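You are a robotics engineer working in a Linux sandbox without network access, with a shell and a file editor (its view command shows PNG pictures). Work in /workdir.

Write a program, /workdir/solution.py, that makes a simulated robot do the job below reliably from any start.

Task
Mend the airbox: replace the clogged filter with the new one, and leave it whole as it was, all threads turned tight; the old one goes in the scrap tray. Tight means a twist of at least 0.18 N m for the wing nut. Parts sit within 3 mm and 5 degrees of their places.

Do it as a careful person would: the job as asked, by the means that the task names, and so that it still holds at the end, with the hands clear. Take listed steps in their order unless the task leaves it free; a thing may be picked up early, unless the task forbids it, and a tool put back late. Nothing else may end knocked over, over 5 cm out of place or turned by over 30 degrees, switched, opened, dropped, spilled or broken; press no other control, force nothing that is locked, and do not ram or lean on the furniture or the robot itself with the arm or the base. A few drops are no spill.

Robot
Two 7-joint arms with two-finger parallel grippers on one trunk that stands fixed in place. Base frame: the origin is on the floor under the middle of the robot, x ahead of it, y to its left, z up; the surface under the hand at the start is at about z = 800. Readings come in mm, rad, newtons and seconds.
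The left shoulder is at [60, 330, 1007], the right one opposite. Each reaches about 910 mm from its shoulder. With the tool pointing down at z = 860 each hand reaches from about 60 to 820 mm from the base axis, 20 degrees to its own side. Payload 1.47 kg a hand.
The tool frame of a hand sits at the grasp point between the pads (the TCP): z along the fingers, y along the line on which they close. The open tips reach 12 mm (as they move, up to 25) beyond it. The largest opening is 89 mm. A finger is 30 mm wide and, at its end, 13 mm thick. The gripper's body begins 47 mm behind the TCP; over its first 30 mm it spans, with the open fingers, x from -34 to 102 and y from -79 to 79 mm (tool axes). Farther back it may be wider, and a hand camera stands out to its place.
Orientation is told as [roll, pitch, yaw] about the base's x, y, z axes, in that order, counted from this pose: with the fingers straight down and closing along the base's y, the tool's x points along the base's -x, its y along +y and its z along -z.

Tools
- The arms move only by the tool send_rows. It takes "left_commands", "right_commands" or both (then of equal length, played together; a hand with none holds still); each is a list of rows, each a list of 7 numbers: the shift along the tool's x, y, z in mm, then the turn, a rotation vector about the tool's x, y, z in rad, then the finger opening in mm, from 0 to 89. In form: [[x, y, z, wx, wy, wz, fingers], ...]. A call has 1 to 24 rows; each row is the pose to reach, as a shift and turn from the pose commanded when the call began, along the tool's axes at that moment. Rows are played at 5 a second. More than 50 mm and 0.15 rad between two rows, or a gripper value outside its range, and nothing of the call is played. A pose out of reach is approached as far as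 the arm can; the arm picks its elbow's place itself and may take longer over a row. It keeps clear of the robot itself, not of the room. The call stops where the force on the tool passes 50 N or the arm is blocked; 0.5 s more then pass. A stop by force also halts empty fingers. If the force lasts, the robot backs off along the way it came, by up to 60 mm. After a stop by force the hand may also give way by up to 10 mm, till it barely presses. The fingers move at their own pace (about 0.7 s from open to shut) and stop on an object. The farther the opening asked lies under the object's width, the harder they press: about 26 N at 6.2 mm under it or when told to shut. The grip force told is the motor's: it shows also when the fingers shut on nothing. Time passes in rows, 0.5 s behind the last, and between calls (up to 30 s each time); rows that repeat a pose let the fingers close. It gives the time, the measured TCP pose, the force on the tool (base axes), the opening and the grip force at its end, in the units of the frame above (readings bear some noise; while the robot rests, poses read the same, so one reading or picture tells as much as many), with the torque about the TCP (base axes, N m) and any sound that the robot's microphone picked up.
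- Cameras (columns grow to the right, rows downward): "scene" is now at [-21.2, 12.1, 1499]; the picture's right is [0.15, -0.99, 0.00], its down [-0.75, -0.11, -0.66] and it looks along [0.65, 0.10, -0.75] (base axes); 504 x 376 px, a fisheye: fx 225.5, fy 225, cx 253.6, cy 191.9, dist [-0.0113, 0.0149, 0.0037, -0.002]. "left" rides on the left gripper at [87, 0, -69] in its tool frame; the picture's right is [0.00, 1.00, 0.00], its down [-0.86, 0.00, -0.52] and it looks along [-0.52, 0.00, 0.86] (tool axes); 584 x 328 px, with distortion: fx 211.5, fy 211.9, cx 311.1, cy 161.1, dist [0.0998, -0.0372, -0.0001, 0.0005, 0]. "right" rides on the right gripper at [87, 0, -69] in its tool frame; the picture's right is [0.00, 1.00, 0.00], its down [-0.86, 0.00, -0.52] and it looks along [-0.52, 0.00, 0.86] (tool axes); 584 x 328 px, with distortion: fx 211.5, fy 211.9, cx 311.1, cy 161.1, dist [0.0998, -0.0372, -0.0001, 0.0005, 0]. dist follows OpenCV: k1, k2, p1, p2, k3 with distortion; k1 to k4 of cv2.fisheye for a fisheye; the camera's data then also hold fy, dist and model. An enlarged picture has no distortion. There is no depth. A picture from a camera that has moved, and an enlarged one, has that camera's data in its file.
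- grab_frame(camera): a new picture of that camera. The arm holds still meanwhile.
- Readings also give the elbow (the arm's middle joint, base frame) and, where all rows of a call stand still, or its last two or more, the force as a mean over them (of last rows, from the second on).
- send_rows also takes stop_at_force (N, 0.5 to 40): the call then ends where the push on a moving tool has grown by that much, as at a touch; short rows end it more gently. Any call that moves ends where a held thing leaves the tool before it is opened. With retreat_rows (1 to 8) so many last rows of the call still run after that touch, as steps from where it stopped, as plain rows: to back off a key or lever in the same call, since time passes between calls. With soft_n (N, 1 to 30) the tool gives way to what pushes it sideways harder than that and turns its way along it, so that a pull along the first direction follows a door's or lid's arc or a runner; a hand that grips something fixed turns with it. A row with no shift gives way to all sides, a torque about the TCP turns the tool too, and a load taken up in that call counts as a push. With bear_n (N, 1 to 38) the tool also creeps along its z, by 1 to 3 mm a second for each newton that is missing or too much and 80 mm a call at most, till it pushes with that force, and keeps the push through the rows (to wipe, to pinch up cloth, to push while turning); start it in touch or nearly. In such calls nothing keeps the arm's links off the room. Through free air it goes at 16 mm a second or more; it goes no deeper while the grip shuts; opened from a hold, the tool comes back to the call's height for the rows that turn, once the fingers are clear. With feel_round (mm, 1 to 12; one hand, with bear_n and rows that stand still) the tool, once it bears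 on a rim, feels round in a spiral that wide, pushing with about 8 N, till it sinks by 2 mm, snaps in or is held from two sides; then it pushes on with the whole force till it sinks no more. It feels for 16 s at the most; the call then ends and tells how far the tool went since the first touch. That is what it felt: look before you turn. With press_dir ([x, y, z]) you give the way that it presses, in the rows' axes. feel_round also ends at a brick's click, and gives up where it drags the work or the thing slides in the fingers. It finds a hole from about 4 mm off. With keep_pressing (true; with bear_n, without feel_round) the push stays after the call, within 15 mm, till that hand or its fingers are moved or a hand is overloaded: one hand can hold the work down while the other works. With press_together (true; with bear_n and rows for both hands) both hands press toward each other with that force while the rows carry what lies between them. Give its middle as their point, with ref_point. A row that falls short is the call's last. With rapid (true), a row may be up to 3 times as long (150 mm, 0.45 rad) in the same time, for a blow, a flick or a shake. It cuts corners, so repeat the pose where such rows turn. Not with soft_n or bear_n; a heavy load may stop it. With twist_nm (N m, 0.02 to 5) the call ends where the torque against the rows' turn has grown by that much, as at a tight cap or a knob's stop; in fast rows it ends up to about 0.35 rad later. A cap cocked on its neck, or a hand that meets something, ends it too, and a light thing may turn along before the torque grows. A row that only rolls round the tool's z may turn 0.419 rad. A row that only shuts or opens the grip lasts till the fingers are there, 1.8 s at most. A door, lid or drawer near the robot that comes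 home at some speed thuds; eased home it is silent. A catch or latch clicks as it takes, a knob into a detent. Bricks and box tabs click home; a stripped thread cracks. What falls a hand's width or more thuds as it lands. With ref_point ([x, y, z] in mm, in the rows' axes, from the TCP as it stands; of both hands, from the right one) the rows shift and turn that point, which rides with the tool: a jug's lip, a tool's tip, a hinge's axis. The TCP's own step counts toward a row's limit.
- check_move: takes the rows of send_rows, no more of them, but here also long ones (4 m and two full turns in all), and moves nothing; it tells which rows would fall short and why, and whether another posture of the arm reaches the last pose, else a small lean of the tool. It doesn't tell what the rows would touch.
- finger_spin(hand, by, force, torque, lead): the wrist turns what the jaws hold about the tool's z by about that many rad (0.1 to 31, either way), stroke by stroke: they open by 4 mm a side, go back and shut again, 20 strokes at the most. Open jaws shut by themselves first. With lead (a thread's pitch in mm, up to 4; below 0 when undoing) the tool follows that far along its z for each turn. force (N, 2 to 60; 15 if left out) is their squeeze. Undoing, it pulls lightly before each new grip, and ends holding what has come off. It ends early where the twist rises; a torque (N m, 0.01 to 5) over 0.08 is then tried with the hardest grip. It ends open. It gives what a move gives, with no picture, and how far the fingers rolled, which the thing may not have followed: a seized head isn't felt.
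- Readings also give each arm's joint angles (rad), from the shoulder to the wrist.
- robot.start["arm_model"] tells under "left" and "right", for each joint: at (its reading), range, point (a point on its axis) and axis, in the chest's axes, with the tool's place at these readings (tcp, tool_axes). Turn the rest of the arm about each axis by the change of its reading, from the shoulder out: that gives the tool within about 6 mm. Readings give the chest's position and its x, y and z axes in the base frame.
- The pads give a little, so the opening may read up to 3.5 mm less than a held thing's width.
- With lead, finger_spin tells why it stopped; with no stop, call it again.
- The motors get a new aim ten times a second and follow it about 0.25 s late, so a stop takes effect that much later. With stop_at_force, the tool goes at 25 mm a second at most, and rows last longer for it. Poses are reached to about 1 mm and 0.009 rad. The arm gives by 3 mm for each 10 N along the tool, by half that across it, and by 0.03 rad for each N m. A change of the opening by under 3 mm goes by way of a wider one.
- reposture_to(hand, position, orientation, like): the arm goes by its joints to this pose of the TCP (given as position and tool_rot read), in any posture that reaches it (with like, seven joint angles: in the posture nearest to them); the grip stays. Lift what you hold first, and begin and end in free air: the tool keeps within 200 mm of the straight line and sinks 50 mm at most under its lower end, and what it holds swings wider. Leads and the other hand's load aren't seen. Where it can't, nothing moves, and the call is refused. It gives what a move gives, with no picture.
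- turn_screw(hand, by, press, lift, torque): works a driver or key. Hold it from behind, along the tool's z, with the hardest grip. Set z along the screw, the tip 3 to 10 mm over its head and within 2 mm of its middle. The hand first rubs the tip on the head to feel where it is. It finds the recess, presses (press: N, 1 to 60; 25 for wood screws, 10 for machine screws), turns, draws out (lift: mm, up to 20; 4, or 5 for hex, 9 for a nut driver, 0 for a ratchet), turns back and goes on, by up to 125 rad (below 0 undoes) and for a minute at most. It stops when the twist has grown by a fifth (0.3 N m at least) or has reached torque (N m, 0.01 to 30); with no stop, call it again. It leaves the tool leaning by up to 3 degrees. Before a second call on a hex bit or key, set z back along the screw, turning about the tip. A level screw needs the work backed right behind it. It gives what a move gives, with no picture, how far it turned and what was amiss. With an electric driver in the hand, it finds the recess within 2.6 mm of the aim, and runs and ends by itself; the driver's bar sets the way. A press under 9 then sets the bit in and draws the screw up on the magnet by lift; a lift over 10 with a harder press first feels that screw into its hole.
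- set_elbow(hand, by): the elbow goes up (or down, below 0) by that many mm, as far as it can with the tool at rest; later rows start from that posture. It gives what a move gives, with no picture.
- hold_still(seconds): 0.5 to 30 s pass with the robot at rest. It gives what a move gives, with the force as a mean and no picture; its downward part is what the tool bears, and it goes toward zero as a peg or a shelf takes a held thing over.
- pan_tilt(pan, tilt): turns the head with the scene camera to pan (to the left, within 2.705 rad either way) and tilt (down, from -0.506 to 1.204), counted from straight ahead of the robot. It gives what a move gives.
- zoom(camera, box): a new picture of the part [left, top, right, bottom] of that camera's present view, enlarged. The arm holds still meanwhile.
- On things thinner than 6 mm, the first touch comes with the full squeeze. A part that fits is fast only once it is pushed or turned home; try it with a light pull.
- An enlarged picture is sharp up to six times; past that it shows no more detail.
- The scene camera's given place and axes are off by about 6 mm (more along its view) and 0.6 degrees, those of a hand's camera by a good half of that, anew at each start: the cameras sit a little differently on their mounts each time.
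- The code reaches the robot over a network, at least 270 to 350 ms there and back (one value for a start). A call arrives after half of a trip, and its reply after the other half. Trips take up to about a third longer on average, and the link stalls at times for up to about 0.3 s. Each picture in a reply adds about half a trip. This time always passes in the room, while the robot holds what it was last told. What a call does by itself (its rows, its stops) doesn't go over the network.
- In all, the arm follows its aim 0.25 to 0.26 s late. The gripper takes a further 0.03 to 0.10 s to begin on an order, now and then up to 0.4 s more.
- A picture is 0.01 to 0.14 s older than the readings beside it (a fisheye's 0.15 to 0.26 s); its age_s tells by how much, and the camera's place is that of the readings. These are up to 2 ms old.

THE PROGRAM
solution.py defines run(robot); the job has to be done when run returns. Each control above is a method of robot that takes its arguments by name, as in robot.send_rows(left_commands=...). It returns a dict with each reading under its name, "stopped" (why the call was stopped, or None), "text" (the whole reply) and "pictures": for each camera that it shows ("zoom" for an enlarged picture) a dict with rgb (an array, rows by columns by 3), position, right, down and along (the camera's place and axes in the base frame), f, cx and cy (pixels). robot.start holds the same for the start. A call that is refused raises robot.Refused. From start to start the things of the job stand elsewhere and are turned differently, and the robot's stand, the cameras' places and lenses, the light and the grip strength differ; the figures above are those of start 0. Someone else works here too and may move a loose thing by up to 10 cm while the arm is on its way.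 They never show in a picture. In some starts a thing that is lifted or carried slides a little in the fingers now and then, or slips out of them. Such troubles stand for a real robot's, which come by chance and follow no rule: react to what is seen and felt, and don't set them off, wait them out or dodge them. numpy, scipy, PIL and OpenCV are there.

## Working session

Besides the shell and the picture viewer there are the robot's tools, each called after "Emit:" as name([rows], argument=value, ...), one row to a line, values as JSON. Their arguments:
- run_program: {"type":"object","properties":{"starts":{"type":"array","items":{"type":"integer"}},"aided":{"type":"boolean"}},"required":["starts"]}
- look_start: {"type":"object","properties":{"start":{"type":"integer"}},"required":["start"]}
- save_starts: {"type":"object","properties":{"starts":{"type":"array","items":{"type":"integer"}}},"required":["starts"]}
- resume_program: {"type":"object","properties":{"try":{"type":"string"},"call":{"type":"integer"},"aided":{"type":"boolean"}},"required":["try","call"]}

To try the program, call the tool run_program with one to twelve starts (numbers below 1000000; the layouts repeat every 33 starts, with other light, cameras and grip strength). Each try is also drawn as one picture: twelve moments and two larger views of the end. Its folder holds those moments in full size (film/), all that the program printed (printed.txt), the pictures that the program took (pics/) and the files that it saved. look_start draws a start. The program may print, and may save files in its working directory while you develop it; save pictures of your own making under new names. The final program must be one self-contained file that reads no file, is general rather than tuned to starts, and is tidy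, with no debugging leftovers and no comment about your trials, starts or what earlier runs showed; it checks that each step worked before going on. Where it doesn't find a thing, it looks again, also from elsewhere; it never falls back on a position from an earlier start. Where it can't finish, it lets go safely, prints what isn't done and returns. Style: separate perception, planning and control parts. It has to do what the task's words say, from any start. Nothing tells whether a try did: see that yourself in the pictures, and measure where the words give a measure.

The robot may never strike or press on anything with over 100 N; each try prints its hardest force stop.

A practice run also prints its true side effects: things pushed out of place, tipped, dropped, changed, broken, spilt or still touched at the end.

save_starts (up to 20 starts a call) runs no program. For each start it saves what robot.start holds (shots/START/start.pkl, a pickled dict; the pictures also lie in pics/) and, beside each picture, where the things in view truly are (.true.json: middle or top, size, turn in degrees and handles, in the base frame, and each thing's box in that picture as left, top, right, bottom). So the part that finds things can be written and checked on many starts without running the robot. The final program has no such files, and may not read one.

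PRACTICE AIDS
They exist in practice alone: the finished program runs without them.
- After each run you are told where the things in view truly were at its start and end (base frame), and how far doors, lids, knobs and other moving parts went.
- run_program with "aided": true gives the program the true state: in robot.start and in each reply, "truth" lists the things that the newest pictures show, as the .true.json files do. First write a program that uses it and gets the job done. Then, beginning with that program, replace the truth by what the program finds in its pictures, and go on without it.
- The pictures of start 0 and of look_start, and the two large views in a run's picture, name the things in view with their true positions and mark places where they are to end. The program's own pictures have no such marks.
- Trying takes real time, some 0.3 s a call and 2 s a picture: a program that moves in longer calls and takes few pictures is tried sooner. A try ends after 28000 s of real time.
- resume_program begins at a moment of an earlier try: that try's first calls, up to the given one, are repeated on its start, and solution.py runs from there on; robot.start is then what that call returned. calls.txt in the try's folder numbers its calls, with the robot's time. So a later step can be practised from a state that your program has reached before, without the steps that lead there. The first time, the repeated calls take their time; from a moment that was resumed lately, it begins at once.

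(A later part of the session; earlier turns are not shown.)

```bash
cd /workdir && wc -l src/*.py && cat mk.sh && cat src/a_geom.py src/b_shapes.py
```

```text
   91 src/a_geom.py
  178 src/b_shapes.py
  349 src/c_percept.py
  375 src/d_plan.py
  768 src/e_control.py
 1761 total
cd /workdir; cat src/[a-z]_*.py > solution.py; [ "$1" = final ] || cat hook.py $1 >> solution.py; python3 -c "import ast;ast.parse(open('/workdir/solution.py').read())"; python3 -m pyflakes solution.py 2>/dev/null; wc -l solution.py
"""Mend the airbox: nut off, cover off, change the filter, cover on, nut tight.

The parts of this file, in order: geometry, shapes, perception, planning, control.
Lengths are in mm, angles in rad. A pose is a 4 x 4 matrix in the robot's base frame.
"""
import itertools
from contextlib import suppress
from dataclasses import dataclass
from functools import cached_property

import cv2
import numpy as np
from scipy.ndimage import map_coordinates, maximum_filter
from scipy.optimize import least_squares
from scipy.spatial.transform import Rotation

# ================================================================ geometry

UP = np.array([0.0, 0.0, 1.0])
FINGERS_DOWN = np.diag([-1.0, 1.0, -1.0])


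def pose(position=(0, 0, 0), rotation=np.eye(3)):
    matrix = np.eye(4)
    matrix[:3, :3], matrix[:3, 3] = rotation, position
    return matrix


def turn(vector):
    return Rotation.from_rotvec(np.asarray(vector, float)).as_matrix()


def upright(position, yaw=0.0):
    return pose(position, turn(yaw * UP))


def shifted(frame, shift):
    return pose(shift) @ frame


def raised(frame, height):
    return shifted(frame, height * UP)


def at_height(frame, z):
    return raised(frame, z - frame[2, 3])


def inverse(frame):
    return pose(-frame[:3, :3].T @ frame[:3, 3], frame[:3, :3].T)


def carry(frame, points):
    return np.asarray(points, float) @ frame[:3, :3].T + frame[:3, 3]


def turn_between(start, end):
    """The rotation vector from one pose to another, in the first one's axes."""
    return Rotation.from_matrix(start[:3, :3].T @ end[:3, :3]).as_rotvec()


def yaw_of(frame):
    return np.arctan2(frame[1, 0], frame[0, 0])


def tilt_of(frame):
    return np.arccos(np.clip(frame[2, 2], -1, 1))


def apart(first, second):
    """The level distance between two poses."""
    return np.linalg.norm(first[:2, 3] - second[:2, 3])


def wrap(angle, period=2 * np.pi):
    return (angle + period / 2) % period - period / 2


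def nearest_turn(frame, like):
    """Of a pose and the same one turned by half a turn about its z, the one nearer to another pose."""
    return frame if frame[:3, 0] @ like[:3, 0] >= 0 else frame @ upright((0, 0, 0), np.pi)


def heading(angle):
    return np.stack([np.cos(angle), np.sin(angle), np.zeros_like(angle)], -1)


def unit(vectors):
    return vectors / (np.linalg.norm(vectors, axis=-1, keepdims=True) + 1e-9)


# ================================================================ shapes

class Solid:
    """An outline in the x-z plane, turned about z or, with a half width, drawn out along y."""

    CELL = 0.25

    def __init__(self, outline, half_width=None, colour=None, frame=np.eye(4), step=3.0):
        self.outline = np.array(outline, float)
        self.half_width, self.colour, self.frame, self.step = half_width, colour, frame, step
        self.corner = self.outline.min(0) - 1
        cells = np.round((self.outline - self.corner) / self.CELL).astype(np.int32)
        self.section = cv2.fillPoly(np.zeros(cells.max(0)[::-1] + 5, np.uint8), [cells], 1)
        self.sides = list(zip(self.outline, np.roll(self.outline, -1, 0)))

    def moved(self, frame):
        return Solid(self.outline, self.half_width, self.colour, frame @ self.frame, self.step)

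    def holds(self, points):
        x, y, z = np.moveaxis(carry(inverse(self.frame), points), -1, 0)
        across = np.hypot(x, y) if self.half_width is None else x
        column = np.clip((across - self.corner[0]) / self.CELL + 0.5, 0, self.section.shape[1] - 1)
        row = np.clip((z - self.corner[1]) / self.CELL + 0.5, 0, self.section.shape[0] - 1)
        inside = self.section[row.astype(int), column.astype(int)] > 0
        return inside if self.half_width is None else inside & (abs(y) < self.half_width)

    def _line(self, start, end):
        start, end = np.array(start), np.array(end)
        count = int(np.linalg.norm(end - start) / self.step)
        share = (np.arange(count)[:, None] + 0.5) / max(count, 1)
        return start + share * (end - start), np.tile(unit(end - start), (count, 1))

    def _ring(self, radius, z):
        angles = np.linspace(0, 2 * np.pi, max(12, int(2 * np.pi * radius / self.step)), endpoint=False)
        return radius * heading(angles) + z * UP, heading(angles + np.pi / 2)

    @cached_property
    def _creases(self):
        lines, w = [], self.half_width
        for (x0, z0), (x1, z1) in self.sides:
            if w is not None:
                lines += [self._line((x0, y, z0), (x1, y, z1)) for y in (-w, w)]
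                lines.append(self._line((x0, -w, z0), (x0, w, z0)))
            elif x0 > 0:
                lines.append(self._ring(x0, z0))
        return lines

    def edges(self, eye):
        """Points and directions of the creases, and of the contour as seen from the eye."""
        eye = carry(inverse(self.frame), eye)
        lines, distance = list(self._creases), np.hypot(*eye[:2])
        for (x0, z0), (x1, z1) in self.sides:
            if self.half_width is None and x0 == x1 and z1 > z0 and distance > x0:
                angles = np.arctan2(eye[1], eye[0]) + np.arccos(x0 / distance) * np.array([-1, 1])
                lines += [self._line(side + z0 * UP, side + z1 * UP) for side in x0 * heading(angles)]
        points, directions = map(np.concatenate, zip(*lines))
        return carry(self.frame, points), directions @ self.frame[:3, :3].T

    @cached_property
    def skin(self):
        """Points spread evenly over the faces."""
        points = []
        for (x0, z0), (x1, z1) in self.sides:
            for x, _, z in self._line((x0, 0, z0), (x1, 0, z1))[0][1::2]:
                if self.half_width is not None:
                    points.append(self._line((x, -self.half_width, z), (x, self.half_width, z))[0][1::2])
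                elif x > 0:
                    points.append(self._ring(x, z)[0][::2])
        return carry(self.frame, np.concatenate(points + [np.zeros((0, 3))]))


def block(x, y, z, frame=np.eye(4), **options):
    """A box between two bounds along each axis."""
    outline = [(x[0], z[0]), (x[1], z[0]), (x[1], z[1]), (x[0], z[1])]
    return Solid(outline, (y[1] - y[0]) / 2, frame=frame @ pose((0, np.mean(y), 0)), **options)


def tube(radius, bore, low, high, **options):
    return Solid([(bore, low), (radius, low), (radius, high), (bore, high)], **options)


@dataclass(eq=False)
class Part:
    """A thing of the job. Its frame lies in the middle of its foot, with z up."""
    name: str
    solids: list
    radius: float
    height: float
    period: float = 0.0         # the turn about z after which it looks the same; 0 when round

    def holds(self, points):
        inside = np.zeros(points.shape[:-1], bool)
        near = (np.hypot(points[..., 0], points[..., 1]) < self.radius + 2) & (points[..., 2] < self.height + 1)
        inside[near] = np.any([solid.holds(points[near]) for solid in self.solids], 0)
        return inside

    def edges(self, eye):
        return map(np.concatenate, zip(*[solid.edges(eye) for solid in self.solids]))

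    @cached_property
    def cloud(self):
        return np.concatenate([next(self.edges(UP))] + [solid.skin for solid in self.solids])

    def middle(self, frame):
        return carry(frame, self.height / 2 * UP)

    def bottom(self, frame):
        return carry(frame, self.cloud)[:, 2].min()

    def skins(self):
        """(colour's name, points of that colour)"""
        return [(name, np.concatenate([solid.skin for solid in self.solids if solid.colour == name]))
                for name in sorted({solid.colour for solid in self.solids} - {None})]


def filter_solids(ends, pleats):
    return [tube(28, 15, 0, 4.2, colour=ends), tube(28, 15, 53.8, 58, colour=ends),
            tube(27.5, 16, 4.2, 53.8, colour=pleats)]


def assembly(name, *pieces):
    """One part made of (part, height of its foot) on a common axis; the first one gives its width."""
    solids = [solid.moved(pose(z * UP)) for part, z in pieces for solid in part.solids]
    return Part(name, solids, pieces[0][0].radius, max(part.height + z for part, z in pieces),
                max(part.period for part, _ in pieces))


HALF_TURN = upright((0, 0, 0), np.pi)
WING = Solid([(7, 1.6), (13.9, 2.9), (18.3, 10.7), (18.3, 18), (12.2, 18), (7, 9.3)], 1.5, step=1.2)
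HUB = Solid([(3.9, 0), (7.5, 0), (7.5, 8.5), (7.1, 9), (3.9, 9)], colour="grey", step=1.2)
NUT = Part("wing nut", [HUB, WING, WING.moved(HALF_TURN)], 19, 18, np.pi)
COVER = Part("cover", [Solid([(38.8, 0), (41.8, 0), (41.8, 56.4), (38.4, 60.9), (18.3, 60.9), (18.3, 75.8), (17.1, 77),
                              (3.9, 77), (3.9, 57.2), (38.8, 57.2)], colour="pale")], 42, 77)
NEW_FILTER = Part("new filter", filter_solids("red", "yellow"), 28, 58)
OLD_FILTER = Part("clogged filter", filter_solids("brown", None), 28, 58)
STUD = Part("stud", [Solid([(0, 40), (2.9, 40), (2.9, 120.3), (1.9, 121.6), (0, 121.6)], step=1.2)], 3, 122)
BASE = Part("airbox", [block((-62, 62), (-50, 50), (0, 8), colour="red", step=4),
                       Solid([(0, 18), (46.2, 18), (46.2, 36.5), (43.5, 36.5), (43.5, 30), (0, 30)], step=4)],
            80, 37, np.pi)
TRAY = Part("scrap tray", [block((-68.5, 68.5), (-59, 59), (0, 4), colour="yellow", step=8)]
            + [block(x, y, (0, 29.5), frame, colour="yellow", step=8) for frame in (np.eye(4), HALF_TURN)
               for x, y in (((69, 75), (-60, 60)), ((-70, 70), (59.5, 65.5)))], 99, 30, np.pi)

FILTER_SEAT, COVER_SEAT, NUT_SEAT = 30.0, 31.0, 108.0       # heights of their feet above the bench
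NUT_LOOSE = 114.0                                           # where the nut rests on the thread's start
SEATS = {OLD_FILTER: FILTER_SEAT, NEW_FILTER: FILTER_SEAT, COVER: COVER_SEAT, NUT: NUT_LOOSE}
TRAY_FLOOR = 4.0
OPEN_BOX = assembly("airbox", (BASE, 0), (STUD, 0))
CLOSED_BOX = assembly("airbox", (BASE, 0), (STUD, 0), (COVER, COVER_SEAT))
BOX_FITTINGS = Part("inlet, bolts and room round the stud",
                    [block((-10, 10), (-72, 72), (0, 32)), tube(9, 0, 0, 122, step=1.2)]
                    + [tube(8, 0, 8, 15, frame=pose((x, y, 0))) for x in (-50, 50) for y in (-38, 38)], 80, 122)


# The ways in which a fallen part may lie on a level face: (tilt, turn about its own axis).
TUMBLES = {NUT: [(np.pi / 2, np.pi / 2 + roll) for roll in (-0.3, 0, 0.3)] + [(2.16, np.pi / 2), (np.pi, 0)],
           COVER: [(np.pi / 2, 0), (2.48, 0), (np.pi, 0)], NEW_FILTER: [(np.pi / 2, 0)], OLD_FILTER: [(np.pi / 2, 0)],
           TRAY: []}


def resting(part, point, tilt=0.0, roll=0.0):
    """The pose of a part that leans toward +x, with its middle over a point and its lowest point at that height."""
    rotation = turn((0, tilt, 0)) @ turn(roll * UP)
    return pose(point - (part.height / 2 * rotation[0, 2], 0, (part.cloud @ rotation[2]).min()), rotation)


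def finger_tip(opening):
    """How far the finger tips reach beyond the TCP: they swing on links."""
    return np.sqrt(55 ** 2 - (opening / 2 - 9) ** 2) - 30


def fingers(opening):
    """What of the gripper hides things from its camera, in the tool's frame."""
    tip, side = finger_tip(opening), opening / 2
    pieces = (((-16, 16), (side, side + 9), (tip - 45, tip + 1)), ((-17, 17), (side + 3, side + 24), (-60, tip - 14)))
    return Part("fingers", [block(*piece, frame) for piece in pieces for frame in (np.eye(4), HALF_TURN)], 75, 26)
```

```bash
cd /workdir && cat src/c_percept.py
```

```text
# ================================================================ perception

def ramp(value, zero, one):
    return np.clip((value - zero) / (one - zero), 0, 1)


def sample(image, pixels):
    """The nearest pixel's value; the image's border stands for all that lies outside it."""
    columns = np.clip(pixels[..., 0] + 0.5, 0, image.shape[1] - 1).astype(np.int32)
    rows = np.clip(pixels[..., 1] + 0.5, 0, image.shape[0] - 1).astype(np.int32)
    return image.take(rows * image.shape[1] + columns)


def framed(image):
    image[[0, -1]] = image[:, [0, -1]] = 0
    return image


class View:
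    """A picture with its camera. `hiding` lists (part, pose) of what stands in the way."""

    def __init__(self, picture, frame=None, hiding=()):
        self.picture, self.hiding = picture, list(hiding)
        self.frame = self.given_frame(picture) if frame is None else frame
        self.size = np.array(picture["rgb"].shape[1::-1])
        self.focal = np.array([picture["f"], picture.get("fy", picture["f"])])
        self.centre = np.array([picture["cx"], picture["cy"]])
        self._edges, self._colours = {}, {}

    @staticmethod
    def given_frame(picture):
        axes = np.column_stack([picture[name] for name in ("right", "down", "along")])
        return pose(picture["position"], Rotation.from_matrix(axes).as_matrix())

    @property
    def eye(self):
        return self.frame[:3, 3]

    def project(self, points, shifts=None):
        """The pixels of points; with shifts, a row of them for each shift."""
        local = np.moveaxis(carry(inverse(self.frame), points), -1, 0)
        if shifts is not None:
            steps = (shifts @ self.frame[:3, :3]).T
            local = np.add(local[:, None], steps[..., None], dtype=np.float32, order="C")
        x, y, z = local
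        model, k = self.picture.get("model"), self.picture.get("dist")
        if model is None:
            scale = 1 / np.maximum(z, 1.0)
        else:
            off_axis = np.hypot(x, y) + 1e-9
            angle = np.minimum(np.arctan2(off_axis, z), 1.55)
            if model == "fisheye":
                scale = angle * np.polyval([*k[::-1], 1], angle ** 2) / off_axis
            else:
                scale = np.tan(angle) * np.polyval([k[4], k[1], k[0], 1], np.minimum(np.tan(angle), 1.6) ** 2) / off_axis
        columns, rows = (scale * part * float(f) + float(c) for part, f, c in zip((x, y), self.focal, self.centre))
        return np.moveaxis(np.stack([columns, rows]), 0, -1)

    def contains(self, pixels, margin=2):
        width, height = map(float, self.size - 1 - margin)
        return (pixels.min(-1) >= margin) & (pixels[..., 0] <= width) & (pixels[..., 1] <= height)

    def pixels_per_mm(self, point):
        steps = self.project(point + np.eye(3)) - self.project(point)
        return np.sqrt(np.prod(np.linalg.svd(steps, compute_uv=False)))

    def edge_field(self, blur=0.0):
        """Edges as complex numbers: the angle is twice that of the gradient, the size is 0 to 1."""
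        blur = round(blur * 2) / 2
        if blur not in self._edges:
            if blur:
                sharp = self.edge_field()
                parts = cv2.GaussianBlur(np.dstack([sharp.real, sharp.imag]), (0, 0), blur)
                field = (parts[..., 0] + 1j * parts[..., 1]) * np.hypot(1, blur / 1.5)
                field /= np.maximum(abs(field), 1)
            else:
                image = cv2.GaussianBlur(np.sqrt(self.picture["rgb"].astype(np.float32) + 8), (0, 0), 0.8)
                gradient = cv2.Scharr(image, -1, 1, 0) / 32 + 1j * cv2.Scharr(image, -1, 0, 1) / 32
                energy = np.mean(abs(gradient) ** 2, -1)
                field = np.mean(gradient ** 2, -1) / (energy + 4 * np.median(energy) + 0.01)
            self._edges[blur] = framed(field.astype(np.complex64))
        return self._edges[blur]

    def colour(self, name):
        """How well each pixel fits a colour's name, from -1 to 1."""
        if not self._colours:
            image = cv2.GaussianBlur(self.picture["rgb"].astype(np.float32) / 255, (0, 0), 0.7)
            hue, strength, value = np.moveaxis(cv2.cvtColor(image, cv2.COLOR_RGB2HSV), -1, 0)
            hue, grey = wrap(hue, 360), ramp(strength * value / (value + 0.15), 0.35, 0.18)
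            fits = {"red": ramp(hue, -20, -8) * ramp(hue, 32, 24) * ramp(strength, 0.2, 0.36),
                    "brown": ramp(hue, -20, -8) * ramp(hue, 34, 26) * ramp(strength, 0.12, 0.25) * ramp(value, 0.8, 0.6),
                    "yellow": ramp(hue, 26, 34) * ramp(hue, 70, 55) * ramp(strength, 0.22, 0.4),
                    "grey": grey, "pale": grey * ramp(value, 0.15, 0.3)}
            self._colours = {key: framed(2 * fit - 1) for key, fit in fits.items()}
        return self._colours[name]


SIGHT_STEPS = np.concatenate([np.arange(1.5, 20, 1.2), np.arange(20, 50, 2.5), np.arange(50, 150, 5.0)])


def in_sight(view, points, things):
    """Which points no thing, given as (part, pose), hides from the camera."""
    rays = points[:, None] + unit(view.eye - points)[:, None] * SIGHT_STEPS[:, None]
    hidden = np.zeros(len(points), bool)
    for part, frame in things:
        hidden[~hidden] = part.holds(carry(inverse(frame), rays[~hidden])).any(1)
    return ~hidden


def visible_edges(view, part, frame, others=(), most=None):
    """Points and directions of the part's edges that face the camera, and which of them nothing hides."""
    points, directions = part.edges(carry(inverse(frame), view.eye))
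    every = 1 + len(points) // (2 * most) if most else 1
    points, directions = carry(frame, points[::every]), directions[::every] @ frame[:3, :3].T
    facing = in_sight(view, points, [(part, frame)])
    points, directions = points[facing], directions[facing]
    return points, directions, in_sight(view, points, [*others, *view.hiding])


def edge_normals(view, points, directions):
    along = view.project(points + directions) - view.project(points)
    return unit(along[:, ::-1] * [1, -1])


def doubled(normals):
    """Times an edge field's value, this gives how well that edge lies across the normal."""
    return ((normals[..., 0] - 1j * normals[..., 1]) ** 2).astype(np.complex64)


def match(view, part, frame, others=(), shifts=np.zeros((1, 3)), blur=0.0, most=None):
    """How well edges and colours fit the part at a pose, and at shifts from it; each up to 1.

    What is hidden doesn't count, as long as a third of the part shows.
    """
    def mean(image, points, seen, factor=1.0):
        pixels = view.project(points[seen], shifts)
        shown = np.maximum(view.contains(pixels).sum(1), len(points) / 3 + 1)
        return (sample(image, pixels) * factor).real.sum(1) / shown

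    points, directions, seen = visible_edges(view, part, frame, others, most)
    edges = mean(view.edge_field(blur), points, seen, doubled(edge_normals(view, points[seen], directions[seen])))
    colours = []
    for name, skin in part.skins():
        skin = carry(frame, skin[::1 + len(skin) // (most or 400)])
        skin = skin[in_sight(view, skin, [(part, frame)])]
        colours.append(mean(view.colour(name), skin, in_sight(view, skin, [*others, *view.hiding])))
    return edges, np.mean(colours, 0) if colours else np.ones(len(shifts))


def likeness(view, part, frame, others=(), **options):
    edges, colours = match(view, part, frame, others, **options)
    return np.maximum(edges, 0) * ramp(colours, -0.6, 0.6)


def refine(views, part, frame, slack, others=(), reach=3.0):
    """Moves a pose till the part's edges lie on those of the pictures.

    slack tells how far the pose may be off: along x, y, z (mm) and about them (rad).
    reach (mm) is how far from an expected edge a real one is sought at first.
    """
    slack = np.maximum(np.asarray(slack, float), 1e-6)
    pivot = part.middle(frame)
    change = np.zeros(6)

    def moved():
        return pose(pivot + change[:3], turn(change[3:])) @ shifted(frame, -pivot)

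    for width in np.geomspace(reach, 0.25, 6):
        before = moved()
        outlines = [visible_edges(view, part, before, others) for view in views]
        for _ in range(5):
            since = moved() @ inverse(before)
            normal_matrix, right_side = np.diag(slack ** -2.0), -change / slack ** 2
            for view, (points, directions, seen) in zip(views, outlines):
                points, directions = carry(since, points[seen]), directions[seen] @ since[:3, :3].T
                pixels, normals = view.project(points), edge_normals(view, points, directions)
                miss, weight = nearest_edges(view, pixels, normals, max(width * view.pixels_per_mm(pivot), 1.0))
                slope = np.stack([np.sum((view.project(points + axis) - pixels) * normals, 1) for axis in np.eye(3)], 1)
                slope = np.hstack([slope, np.cross(points - pivot - change[:3], slope)])
                normal_matrix += slope.T @ (slope * weight[:, None])
                right_side += slope.T @ (weight * miss)
            change += np.linalg.solve(normal_matrix, right_side)
    return moved()


def nearest_edges(view, pixels, normals, spread):
    """How far along each normal the picture has an edge, in pixels, and the weight that this deserves."""
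    offsets = np.linspace(-2.5, 2.5, 2 * int(2.5 * spread) + 5) * spread
    probes = pixels[:, None] + normals[:, None] * offsets[:, None]
    field = map_coordinates(view.edge_field(), [probes[..., 1], probes[..., 0]], order=1)
    support = np.maximum((field * doubled(normals)[:, None]).real, 0) ** 2 * np.exp(-0.5 * (offsets / spread) ** 2)
    weight = support.max(1, initial=0) * view.contains(pixels, spread) / (5 * spread) ** 2
    return support @ offsets / (support.sum(1) + 1e-6), weight


@dataclass
class Sighting:
    frame: np.ndarray
    score: float


def has_colour(view, part, centre, reach):
    """Whether the part's colours show near a place, as much as a part there would give."""
    steps = np.arange(-reach, reach + 1, 4.0)
    pixels = view.project(centre + np.stack(np.meshgrid(steps, steps, [-part.height / 2, part.height / 2]), -1))
    return all(np.sum(sample(view.colour(name), pixels) > 0) * 16 > 0.15 * part.radius ** 2 for name, _ in part.skins())


def search(view, part, rest, reach, others=(), count=3):
    """The likeliest places of a part that rests as in the pose `rest`, within `reach` of that pose."""
    middle = part.middle(rest)
    step = max(part.radius / 9, min(1.2 / view.pixels_per_mm(middle), 6.0))
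    period = 2 * np.pi if np.sin(tilt_of(rest)) > 0.1 else part.period
    swing = part.radius if part.period else part.height * np.sin(tilt_of(rest)) * 0.6
    yaws = np.linspace(0, period, 1 + int(period * swing / (1.6 * step)), endpoint=False)
    tiles = int(np.ceil(7 * reach / np.linalg.norm(view.eye - middle)))
    half = reach / tiles
    steps = np.linspace(-half, half, 2 * int(half / step) + 3)
    shifts = np.stack(np.meshgrid(steps, steps, [0]), -1).reshape(-1, 3)
    found = []
    for x, y in itertools.product(np.linspace(half - reach, reach - half, tiles), repeat=2):
        centre = middle + (x, y, 0)
        if not has_colour(view, part, centre, half + part.radius):
            continue
        for yaw in yaws:
            frame = upright(centre, yaw) @ shifted(rest, -middle)
            scores = likeness(view, part, frame, shifts=shifts, blur=0.5 * step * view.pixels_per_mm(centre), most=150)
            found.append(Sighting(shifted(frame, shifts[scores.argmax()]), scores.max()))
    best = []
    for sighting in sorted(found, key=lambda sighting: -sighting.score):
        if len(best) < count and all(apart(sighting.frame, other.frame) > part.radius / 2 for other in best):
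            best.append(sighting)
    for sighting in best:
        sighting.frame = refine([view], part, sighting.frame, (9, 9, 3, 0, 0, 0.2 * bool(period)), others, step)
        sighting.score = likeness(view, part, sighting.frame, others)[0]
    return sorted(best, key=lambda sighting: -sighting.score)


def search_fallen(view, part, near, reach, box, others):
    """The likeliest poses of a part that may lie in any way, on the bench or caught on the airbox."""
    rests = [(resting(part, near, *way), reach) for way in TUMBLES[part]]
    if part is NUT:
        ways = itertools.product([(0, 0), *TUMBLES[NUT]], [(8, 70), (COVER_SEAT + 61, 40), (NUT_SEAT, 16)])
    else:
        ways = itertools.product([(tilt, 0) for tilt in (0, 0.25, 0.55, 0.85, 1.15, 1.5)], [(4, 90), (30, 60), (58, 40)])
    if part is not TRAY and np.linalg.norm(near - box[:3, 3]) < reach + 60:
        rests += [(resting(part, carry(box, height * UP), *way), width) for way, (height, width) in ways]
    found = [sighting for rest, width in rests for sighting in search(view, part, rest, width, others, count=1)]
    best = sorted(found, key=lambda sighting: -sighting.score)[:8]
    for sighting in best:
        for _ in range(2):
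            sighting.frame = refine([view], part, sighting.frame, free_slack(part), others, reach=part.radius / 8)
        sighting.score = likeness(view, part, sighting.frame, others)[0]
    return sorted(best, key=lambda sighting: -sighting.score)


def pin_down(views, part, guess, others):
    """The pose that suits close views best: the guess, or the part lying at that spot in another way."""
    floor = np.array([*part.middle(guess)[:2], part.bottom(guess)])
    ways = [(0, 0)] + TUMBLES[part] * (part is NUT)
    starts = [guess] + [sighting.frame for way, view in itertools.product(ways, views)
                        for sighting in search(view, part, resting(part, floor, *way), 14, others, count=1)]
    frames = [refine(views, part, start, free_slack(part), others) for start in starts]
    return max((Sighting(frame, np.mean([likeness(view, part, frame, others) for view in views]))
                for frame in frames), key=lambda sighting: sighting.score)


def free_slack(part):
    """How far a roughly known pose may be off. The tray can only stand flat on the bench."""
    return (9, 9, 0.5, 0, 0, 0.2) if part is TRAY else (9, 9, 9, 0.2, 0.2, 0.2)


def agreed(sightings, tolerance=45.0):
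    """Of sightings from several cameras, the one that the others back best; its score is their sum."""
    backed = [Sighting(one.frame, one.score + sum(other.score for other in sightings
                                                  if apart(one.frame, other.frame) < tolerance))
              for one in sightings]
    return max(backed, key=lambda sighting: sighting.score, default=None)


def search_in_hand(view, part, held):
    """The pose of a held part in the tool's frame. It may have slid along the pads, or swung between them."""
    pad = np.array([0, 0, 18.0])
    shifts = np.stack(np.meshgrid(np.arange(-12, 12.1), [0], np.arange(-6, 24.1)), -1).reshape(-1, 3)
    blur = 0.5 * view.pixels_per_mm(pad)
    spins = np.arange(-0.3, 0.31, 0.15) if part.period else [0]
    starts = []
    for swing, spin in itertools.product(np.arange(-0.5, 0.51, 0.1), spins):
        frame = pose(pad, turn((0, swing, 0))) @ shifted(held, -pad) @ upright((0, 0, 0), spin)
        scores = likeness(view, part, frame, shifts=shifts, blur=blur, most=150)
        starts.append(Sighting(shifted(frame, shifts[scores.argmax()]), scores.max()))
    slack = np.array([0.8, 0.5, 0.8, 0.01, 0.1, 0.2 * bool(part.period)])
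    frames = [(held, 0.0), (refine([view], part, held, slack, reach=1.5), 0.05)]
    frames += [(refine([view], part, start.frame, slack * (2, 1, 4, 1, 1.5, 1), reach=1.5), 0.13)
               for start in sorted(starts, key=lambda start: -start.score)[:3]]
    return max((Sighting(frame, likeness(view, part, frame)[0] - doubt) for frame, doubt in frames),
               key=lambda one: one.score)


def bench_edges(views, centre):
    """Long straight edges in the bench's plane, as (outward direction, distance from the centre).

    The bench ends somewhere, so the clearest line always counts.
    """
    angles, distances = np.radians(np.arange(0, 360, 1.5)), np.arange(85, 400, 3.0)
    outward, along = heading(angles), heading(angles + np.pi / 2)[:, None, None]
    points = centre + outward[:, None, None] * distances[:, None, None] + along * np.arange(-195, 200, 10.0)[:, None]
    support = shown = 0
    for view in views:
        pixels = view.project(points)
        normals = unit((view.project(points + along) - pixels)[..., ::-1] * [1, -1])
        response = (sample(view.edge_field(1.0), pixels) * doubled(normals)).real.sum(-1)
        support = support + maximum_filter(response, (1, 3))
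        shown = shown + view.contains(pixels).sum(-1)
    strength = support / (shown + points.shape[2])
    peaks = (strength > 0.7 * strength.max()) & (strength == maximum_filter(strength, (13, 7), mode=("wrap", "nearest")))
    return [(outward[row], distances[column]) for row, column in zip(*np.nonzero(peaks))]


def clutter(views, point, radius):
    """How busy the bench looks round a point, from 0 to 1, in the view that shows it calmest."""
    disc = point + (np.linspace(0.2, 1, 5)[:, None, None] * radius * heading(np.arange(0, 6.2, 0.3))).reshape(-1, 3)
    levels = [abs(sample(view.edge_field(1.0), view.project(disc))).mean()
              for view in views if view.contains(view.project(disc)).all()]
    return min(levels, default=1.0)


def calibrate(mount, tools, seen, box, bench):
    """The camera's true mount and the airbox's true pose.

    tools are the tool's poses from which the airbox was seen, and seen its poses in the camera's frame.
    """
    def unpack(values):
        return mount @ pose(values[:3], turn(values[3:6])), upright(box[:3, 3] + values[6:9], yaw_of(box) + values[9])

    def misses(values):
        camera, airbox = unpack(values)
        terms = [values[:3] / 4, values[3:6] / 0.007, [(airbox[2, 3] - bench) / 0.4]]
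        for tool, relative in zip(tools, seen):
            estimate = tool @ camera @ relative
            terms.append((carry(estimate, 95 * UP) - carry(airbox, 95 * UP)) / 0.7)
            terms.append(turn_between(airbox, estimate) / 0.007)
        return np.concatenate(terms)

    rough = least_squares(misses, np.zeros(10), x_scale="jac", loss="soft_l1")
    fit = least_squares(misses, rough.x, x_scale="jac", loss="cauchy", f_scale=2.5)
    return unpack(fit.x)
```

```bash
cd /workdir && cat src/d_plan.py
```

```text
# ================================================================ planning

@dataclass
class Grip:
    """A way of holding a part."""
    width: float            # of the part between the pads
    opening: float          # of the fingers as they come
    floor: float            # the least height of the finger tips above the part's foot
    depth: float            # how far they reach past the spot that they hold
    tilts: tuple            # the least and the most, of the tool against the part's axis
    most_offset: float      # of that spot from the middle of the pads
    spins: tuple = tuple(np.radians(np.arange(0, 360, 15)))
    shifts: tuple = (0.0,)  # by which the fingers may stand aside, along the pads
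    height: float = 0.0     # of that spot on the part's axis, as far as the floor allows
    cost: float = 0.0
    loose: bool = False     # a pinch from above, whichever way the part lies; it only serves to move it as it is

    def fits(self, opening):
        return opening > 2 if self.loose else abs(opening - self.width + 0.3) < min(3.5, self.width / 2)


ALONG_WINGS, ACROSS_WINGS = (0, np.pi), (-np.pi / 2, np.pi / 2)
BY_HUB = Grip(15, 42, 2, 8, (0, 0.53), 11, ALONG_WINGS)
GRIPS = {NUT: [BY_HUB,
               Grip(15, 24, 2, 8, (0, 0.53), 11, ALONG_WINGS, (0, -9, 9), cost=30),
               Grip(3, 12, 10, 4, (0, 0.71), 22, ALONG_WINGS, (0, -11, 11, -22, 22), cost=120),
               Grip(36.6, 47, 3, 7.5, (0, 0.88), 10, ACROSS_WINGS, (0, -10, 10), cost=90),
               Grip(36.6, 47, -np.inf, 6.3, (1.35, np.pi), 5, ACROSS_WINGS, height=14),
               Grip(6, 47, 1.2, 7, (0, 0.71), 11, shifts=(0, -9, 9), cost=120, loose=True)],
         COVER: [Grip(36.6, 62, 63, 7, (0, 0.9), 9),
                 Grip(36.6, 56, 65, 11, (0.9, 1.6), 9, cost=20),
                 Grip(83.6, 89, -np.inf, 9, (1.55, np.pi), 0, height=16, cost=120)]}
GRIPS[NEW_FILTER] = GRIPS[OLD_FILTER] = [Grip(56, 82, 33, 10, (0, 1.05), 6), Grip(56, 70, 33, 11, (1, 1.8), 6, cost=20)]


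@dataclass
class Hold:
    part: Part
    grip: Grip
    tool: np.ndarray        # the tool's pose in the part's frame

    def tool_at(self, frame):
        return frame @ self.tool

    def part_at(self, tool):
        return tool @ inverse(self.tool)

    def tips(self):
        """The corners of the finger tips in the part's frame."""
        tip = finger_tip(self.grip.width)
        return carry(self.tool, [(-15, 0, tip), (15, 0, tip)])


TRAVEL_HEIGHT = 90.0    # above the bench: over every loose thing, wherever it has got to
MOST_STRETCH = 0.978    # of the arm's full length
MOST_LEAN = 1.15        # of the tool from the vertical
MOST_WIND = 2.65        # of the wrist, either way


def tool_rotation(spin, tilt=0.0):
    """Fingers down, turned about the vertical; a positive tilt lifts the camera's side."""
    return turn(spin * UP) @ turn((0, tilt, 0)) @ FINGERS_DOWN


def spin_and_lean(tool):
    """Splits a tool's turn into one about the vertical and a level rotation vector that follows it."""
    whole = Rotation.from_matrix(tool[:3, :3] @ FINGERS_DOWN)
    spin = 2 * np.arctan2(*whole.as_quat()[2:])
    return spin, (whole * Rotation.from_rotvec(-spin * UP)).as_rotvec()


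def grasp(part, grip, spin=0.0, tilt=0.0, shift=0.0):
    rotation = tool_rotation(spin, tilt)
    spot = np.clip(shift - 24 * tilt, -grip.most_offset, grip.most_offset), 0, finger_tip(grip.width) - grip.depth
    hold = Hold(part, grip, pose(grip.height * UP - rotation @ spot, rotation))
    return Hold(part, grip, raised(hold.tool, max(0, grip.floor - hold.tips()[:, 2].min())))


def spins_for(grip, frame):
    """The grip's spins and, for a tilted part, those near them at which the fingers close on a level line."""
    level = np.arctan2(frame[2, 1], frame[2, 0]) + np.array([0, np.pi])
    return [*grip.spins, *(spin for spin in level if np.sin(tilt_of(frame)) > 0.2
                           and abs(wrap(np.array(grip.spins) - spin)).min() < 0.4)]


def hand_cloud(opening):
    """Points on the fingers, knuckles, body, camera and wrist, in the tool's frame."""
    tip, side = finger_tip(opening), opening / 2
    grids = [((-15, -7, 0, 7, 15), (side, side + 6, side + 12), (tip, tip - 20)),
             ((-16, -8, 0, 8, 16), (side + 18, side + 25), (tip - 16, -30)),
             (np.linspace(-20, 20, 5), (60, 70, 80), (-47, -65, -85)),
             (np.linspace(-35, 35, 8), np.linspace(0, 54, 7), (-47,)),
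             (np.linspace(-42, 42, 6), np.linspace(0, 54, 4), (-65, -85, -105, -130)),
             (np.linspace(44, 104, 7), (0, 10, 20), (-47, -75, -105)),
             ((-52, 52), (0, 18, 36), (-160, -190, -220, -250))]
    wrist = [radius * heading(np.linspace(0, np.pi, 13)) + z * UP
             for radius, z in ((80, -195), (120, -210), (135, -247), (120, -285))]
    half = np.concatenate([list(itertools.product(*grid)) for grid in grids] + wrist)
    return np.concatenate([half, half * (1, -1, 1)])


class Reach:
    """What an arm can reach, worked out from the robot's own model of it."""

    def __init__(self, model, chest):
        points, axes = np.array(model["point"]), np.array(model["axis"])
        wrist = np.array(model["tool_axes"]) @ (points[5] - model["tcp"])
        self.shoulder = points[0] + chest
        self.behind, self.aside = -wrist[2], np.hypot(*wrist[:2])
        self.length = np.linalg.norm(points[3] - points[0]) + np.linalg.norm(points[5] - points[3])
        self.first_sense, self.last_sense = np.sign(axes[0, 2]), -np.sign(axes[6] @ model["tool_axes"][2])

    def bearing(self, point):
        return np.arctan2(*(point - self.shoulder)[1::-1])

    def stretch(self, tool):
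        """The wrist's distance from the shoulder as a share of the arm's length."""
        line = tool[:3, 3] - self.behind * tool[:3, 2] - self.shoulder
        along = line @ tool[:3, 2]
        return np.hypot(along, np.sqrt(line @ line - along ** 2) - self.aside) / self.length

    def wind(self, tool):
        """The wrist's turn from its middle, where the camera is on the far side."""
        return wrap(spin_and_lean(tool)[0] - self.bearing(tool[:3, 3]) - np.pi)

    def spin_for(self, point, wind):
        return self.bearing(point) + np.pi + wind

    def allows(self, tool):
        return 0.3 < self.stretch(tool) < MOST_STRETCH and abs(self.wind(tool)) < MOST_WIND

    def posture(self, tool):
        """Rough joint angles with the arm in one upright plane and the elbow up."""
        stretch = self.stretch(tool)
        return [self.first_sense * self.bearing(tool[:3, 3]), 1.8 * stretch - 1.15, 0.0, 2.4 * stretch - 0.5, 0.0,
                1.2, self.last_sense * self.wind(tool)]

    def looking_at(self, point, distance, wind=0.0, tilt=0.0):
        """A pose with the fingers aimed at a point, leaning outward as far as the arm needs."""
        across = heading(self.bearing(point) - np.pi / 2)
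        for lean in np.arange(tilt, 1.1, 0.08):
            rotation = turn(lean * across) @ tool_rotation(self.spin_for(point, wind))
            tool = pose(point - distance * rotation[:, 2], rotation)
            if self.allows(tool):
                return tool
        return None

    def between(self, start, end, count):
        """Poses on the straight line, with the wrist turning the way that stays within its range."""
        leans = [spin_and_lean(tool)[1] for tool in (start, end)]
        spins = [self.spin_for(tool[:3, 3], self.wind(tool)) for tool in (start, end)]
        return [pose(start[:3, 3] + share * (end[:3, 3] - start[:3, 3]),
                     turn(leans[0] + share * (leans[1] - leans[0])) @ tool_rotation(np.interp(share, (0, 1), spins)))
                for share in np.linspace(0, 1, count)]


class Skyline:
    """A map of the heights of what stands on the bench."""

    CELL, HALF = 2.0, 520.0

    def __init__(self, centre, things):
        self.bench, self.corner = centre[2], centre[:2] - self.HALF
        size = int(2 * self.HALF / self.CELL)
        self._grown = {0: np.zeros((size, size), np.float32)}
        for part, frame in things:
            points = carry(frame, part.cloud)
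            cells = np.clip((points[:, :2] - self.corner) / self.CELL + 0.5, 1, size - 2).astype(int)
            np.maximum.at(self._grown[0], (cells[:, 1], cells[:, 0]), points[:, 2] - self.bench)

    def headroom(self, points, gap):
        """How far the points are above everything that stands within `gap` of them."""
        if gap not in self._grown:
            width = 2 * int(gap / self.CELL) + 1
            self._grown[gap] = cv2.dilate(self._grown[0], cv2.getStructuringElement(cv2.MORPH_ELLIPSE, (width, width)))
        tops = self.bench + sample(self._grown[gap], (points[:, :2] - self.corner) / self.CELL)
        return np.min(points[:, 2] - tops)


@dataclass
class Place:
    frame: np.ndarray
    cost: float = 0.0
    turn_cost: float = 8.0      # for each rad by which the part is turned from that pose
    tilt: float = 0.0           # at which the part is let go there


# The kinds of goal. Each gives the places for a part that is now at `frame`.

def parking(planner, part, frame):
    """A fallen part may be let go a little aslant: it tips upright by itself."""
    spots = planner.free_spots(part, yaw_of(frame))
    return spots + (planner.tilted(spots, 0.3) + planner.tilted(spots, 0.55) if tilt_of(frame) > 0.2 else [])


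def on_its_side(planner, part, frame):
    """For a part that can't be stood up in one move: on its side or as it lies, where there is room."""
    spots = planner.free_spots(part, 0.0) if tilt_of(frame) > 0.9 else []
    return planner.tilted(spots, np.pi / 2) + (planner.tilted(spots, tilt_of(frame)) if tilt_of(frame) > 1.65 else [])


def in_the_tray(planner, part, frame):
    spots = [Place(upright(carry(planner.bench.places[TRAY], (x, y, TRAY_FLOOR)), yaw_of(frame)), 1.5 * np.hypot(x, y))
             for x, y in ((0, 0), (20, 0), (-20, 0), (0, 12), (0, -12))]
    return spots + (planner.tilted(spots[:1], np.pi / 2) if tilt_of(frame) > 0.9 else [])


def on_the_stud(planner, part, frame):
    if part is COVER:
        return [Place(planner.bench.seat(COVER_SEAT), turn_cost=300)]
    return [Place(planner.bench.seat(SEATS[part], yaw_of(frame)))]


def cheapest_first(options):
    return sorted((option for option in options if option[0] < np.inf), key=lambda option: option[0])


class Planner:
    """Chooses grasps, places and routes for one arm, among the things as last seen."""

    def __init__(self, reach, bench):
        self.reach, self.bench = reach, bench

    def skyline(self, without=None):
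        things = self.bench.things(without) + [(BOX_FITTINGS, self.bench.box)]
        return Skyline(self.bench.box[:3, 3], things)

    def route(self, start, end, cloud, skyline):
        """Up, over everything on the way, to above the end."""
        count = 2 + int(max(apart(start, end) / 12, abs(self.reach.wind(end) - self.reach.wind(start)) / 0.12))
        line = self.reach.between(start, end, count)
        heights = []
        for tool in line:
            points = carry(tool, cloud)
            lift = max(17 - skyline.headroom(points, 14), skyline.bench + TRAVEL_HEIGHT - points[:, 2].min(), 0)
            heights.append(tool[2, 3] + lift)
        heights = np.minimum(np.maximum.accumulate(heights), np.maximum.accumulate(heights[::-1])[::-1])
        return [at_height(tool, z) for tool, z in zip(line, heights)]

    def hand_cost(self, tool, cloud, skyline):
        """How awkward a pose of the hand is; infinite where it won't do."""
        if -tool[2, 2] < np.cos(MOST_LEAN):
            return np.inf
        points = carry(tool, cloud)
        stretch = self.reach.stretch(raised(tool, max(0, skyline.bench + TRAVEL_HEIGHT - points[:, 2].min())))
        if stretch > MOST_STRETCH or skyline.headroom(points, 2) < 0 or not self.reach.allows(tool):
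            return np.inf
        low = points[points[:, 2] < skyline.bench + 170]
        straying = np.linalg.norm(low[:, :2] - self.bench.box[:2, 3], axis=1).max(initial=0)
        aslant = np.linalg.norm(tool[:2, 2]) - tool[:3, 2] @ heading(self.reach.bearing(tool[:3, 3]))
        return (sum(cost for gap, cost in ((4, 80), (10, 40), (22, 15)) if skyline.headroom(points, gap) < 0)
                + 0.6 * max(0, straying - 250) + 500 * max(0, stretch - 0.94) + 4 * abs(self.reach.wind(tool))
                + 60 * aslant)

    def grasps(self, part, frame, skyline):
        """(cost, hold) for each way of gripping the part where it is, the best first."""
        options, ground = [], upright((*part.middle(frame)[:2], part.bottom(frame)))
        for grip in GRIPS[part]:
            cloud, (least, most), base = hand_cloud(grip.opening), grip.tilts, ground if grip.loose else frame
            if (least or grip.loose) and tilt_of(frame) < 0.5:
                continue
            tilts = [tilt for tilt in np.radians(np.arange(-170, 181, 10)) if least <= abs(tilt) <= most]
            for spin, tilt, shift in itertools.product(spins_for(grip, base), tilts, grip.shifts):
                hold = grasp(part, grip, spin, tilt, shift)
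                lift = max(0, ground[2, 3] + 1.2 - carry(base, hold.tips())[:, 2].min())
                tool = raised(hold.tool_at(base), lift)
                if shift * tilt <= 0 and lift < 5.5 and abs(tool[2, 1]) < 0.36:
                    cost = 50 * abs(tilt) / most + 10 * (tilt < 0) + abs(shift) + 25 * lift + 100 * abs(tool[2, 1])
                    cost += grip.cost + self.hand_cost(tool, cloud, skyline)
                    options.append((cost, Hold(part, grip, inverse(frame) @ tool)))
        return cheapest_first(options)

    def placings(self, hold, now, places, skyline):
        """(cost, the part's pose) for each place and turn at which it can be let go, the best first."""
        options, cloud = [], hand_cloud(hold.grip.opening)
        x, y, _ = 0.1 * hold.tool[:3, 2] - now[2, :3]       # the side that is down stays down
        for place in places:
            if hold.grip.loose and abs(place.tilt - tilt_of(now)) > 0.1:
                continue
            lie, period = np.eye(4), hold.part.period or 2 * np.pi
            if place.tilt:
                lie, period = resting(hold.part, np.zeros(3), place.tilt, -np.arctan2(y, x)), 2 * np.pi
            for angle in np.radians(np.arange(-150, 181, 30)):
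                frame = place.frame @ upright((0, 0, 0), angle) @ lie
                cost = place.cost + place.turn_cost * abs(wrap(angle, period))
                options.append((cost + self.hand_cost(hold.tool_at(frame), cloud, skyline), frame))
        return cheapest_first(options)

    def tilted(self, places, tilt):
        """The same places for a tilted part. On its side, it points to where the hand's camera will have room."""
        result = []
        for place in places:
            point = place.frame[:3, 3]
            outward, away = self.reach.bearing(point), np.arctan2(*(point - self.bench.box[:3, 3])[1::-1])
            yaw = outward + np.clip(wrap(away - outward), -1.9, 1.9) * (tilt > 1)
            result.append(Place(upright(point, yaw), place.cost + 200 * tilt, 50, tilt))
        return result

    def carry_route(self, start, hold, goal, skyline):
        """The tool's route with the part in hand, or None where it leaves the arm's reach."""
        cloud = np.concatenate([hand_cloud(hold.grip.width), carry(inverse(hold.tool), hold.part.cloud[::2])])
        route = self.route(start, hold.tool_at(goal), cloud, skyline)
        return route if all(self.reach.stretch(tool) < MOST_STRETCH + 0.008 for tool in route) else None

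    def choose_grasp(self, part, frame, places):
        """The hold that suits both taking the part and putting it down, or None."""
        skyline = self.skyline(without=part)
        best_cost, best = np.inf, None
        for grasp_cost, hold in self.grasps(part, frame, skyline)[:60]:
            if grasp_cost + min((place.cost for place in places), default=np.inf) >= best_cost:
                break
            for cost, goal in self.placings(hold, frame, places, skyline)[:3]:
                if grasp_cost + cost < best_cost and self.carry_route(hold.tool_at(frame), hold, goal, skyline):
                    best_cost, best = grasp_cost + cost, hold
        return best

    def plan_grasp(self, part, goals):
        """The part's pose and the hold to take it with, or None. A lying filter can be taken by either end."""
        frame = self.bench.at_rest(part, self.bench.places[part])
        frames = [frame]
        if part in (NEW_FILTER, OLD_FILTER) and tilt_of(frame) > 1:
            frames = sorted([frame, frame @ pose(part.height * UP, FINGERS_DOWN)], key=tilt_of)
        for frame in frames:
            hold = self.choose_grasp(part, frame, goals(self, part, frame))
            if hold:
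                return frame, hold
        return None

    def choose_place(self, tool, hold, goals):
        """The part's pose at the best of the places, and the route to above it."""
        skyline, now = self.skyline(without=hold.part), hold.part_at(tool)
        for _, goal in self.placings(hold, now, goals(self, hold.part, now), skyline):
            route = self.carry_route(tool, hold, goal, skyline)
            if route:
                return goal, route
        return None, None

    def stands_free(self, part, frame):
        """Whether a part stands upright on the bench with room round it."""
        return (tilt_of(frame) < 0.2 and frame[2, 3] < self.bench.height + 3 and apart(frame, self.bench.box) > 98
                and not self.bench.in_tray(part, frame)
                and self.skyline(without=part).headroom(carry(raised(frame, 5), part.cloud), 6) > 0)

    def free_spots(self, part, yaw):
        """Bare places on the bench near the airbox and far from the bench's edge, spread round it."""
        bench, skyline, spots = self.bench, self.skyline(without=part), []
        neighbours = [(other, place) for other, place in bench.places.items()
                      if other not in (part, TRAY) and not bench.on_stud(place)]
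        if part is NUT and bench.on_stud(bench.places[COVER]):
            neighbours += [(COVER, spot.frame) for spot in self.free_spots(COVER, 0.0)[:1]]
        for distance, angle in itertools.product(np.arange(105, 200, 10), np.radians(np.arange(0, 360, 10))):
            offset = distance * heading(angle)
            point = bench.box[:3, 3] + offset
            # With its wings toward the shoulder, the nut can be taken with the hand leaning outward.
            frame = upright(point, self.reach.bearing(point) if part is NUT else yaw)
            points = carry(raised(frame, 1), part.cloud * (1, 1, 0))
            rim = bench.rim(point) - part.radius
            if rim < 30 or skyline.headroom(points, 14) < 0 or any(apart(frame, bad) < 50 for bad in bench.bad_spots):
                continue
            way = [shifted(frame, -share * offset) for share in (0, 0.2, 0.4)]
            crowding = sum(max(0, other.radius + part.radius + 55 - min(apart(on, place) for on in way))
                           for other, place in neighbours)
            stretch = self.reach.stretch(pose(point + (TRAVEL_HEIGHT + part.height) * UP, FINGERS_DOWN))
            cost = (0.35 * distance + 0.03 * part.radius * max(0, 75 + 1.7 * part.radius - rim) + 1.5 * crowding
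                    + sum(18 for gap in (22, 32, 44) if skyline.headroom(points, gap) < 0)
                    + 100 * clutter(bench.views, point, part.radius + 15)
                    + 400 * max(0, stretch - 0.94) + 100 * max(0, stretch - 0.8))
            spots.append((cost, Place(frame, cost, 40 if part is NUT else 300)))
        chosen = []
        for _, spot in cheapest_first(spots):
            if all(apart(spot.frame, other.frame) > 35 for other in chosen):
                chosen.append(spot)
        return chosen[:8]
```

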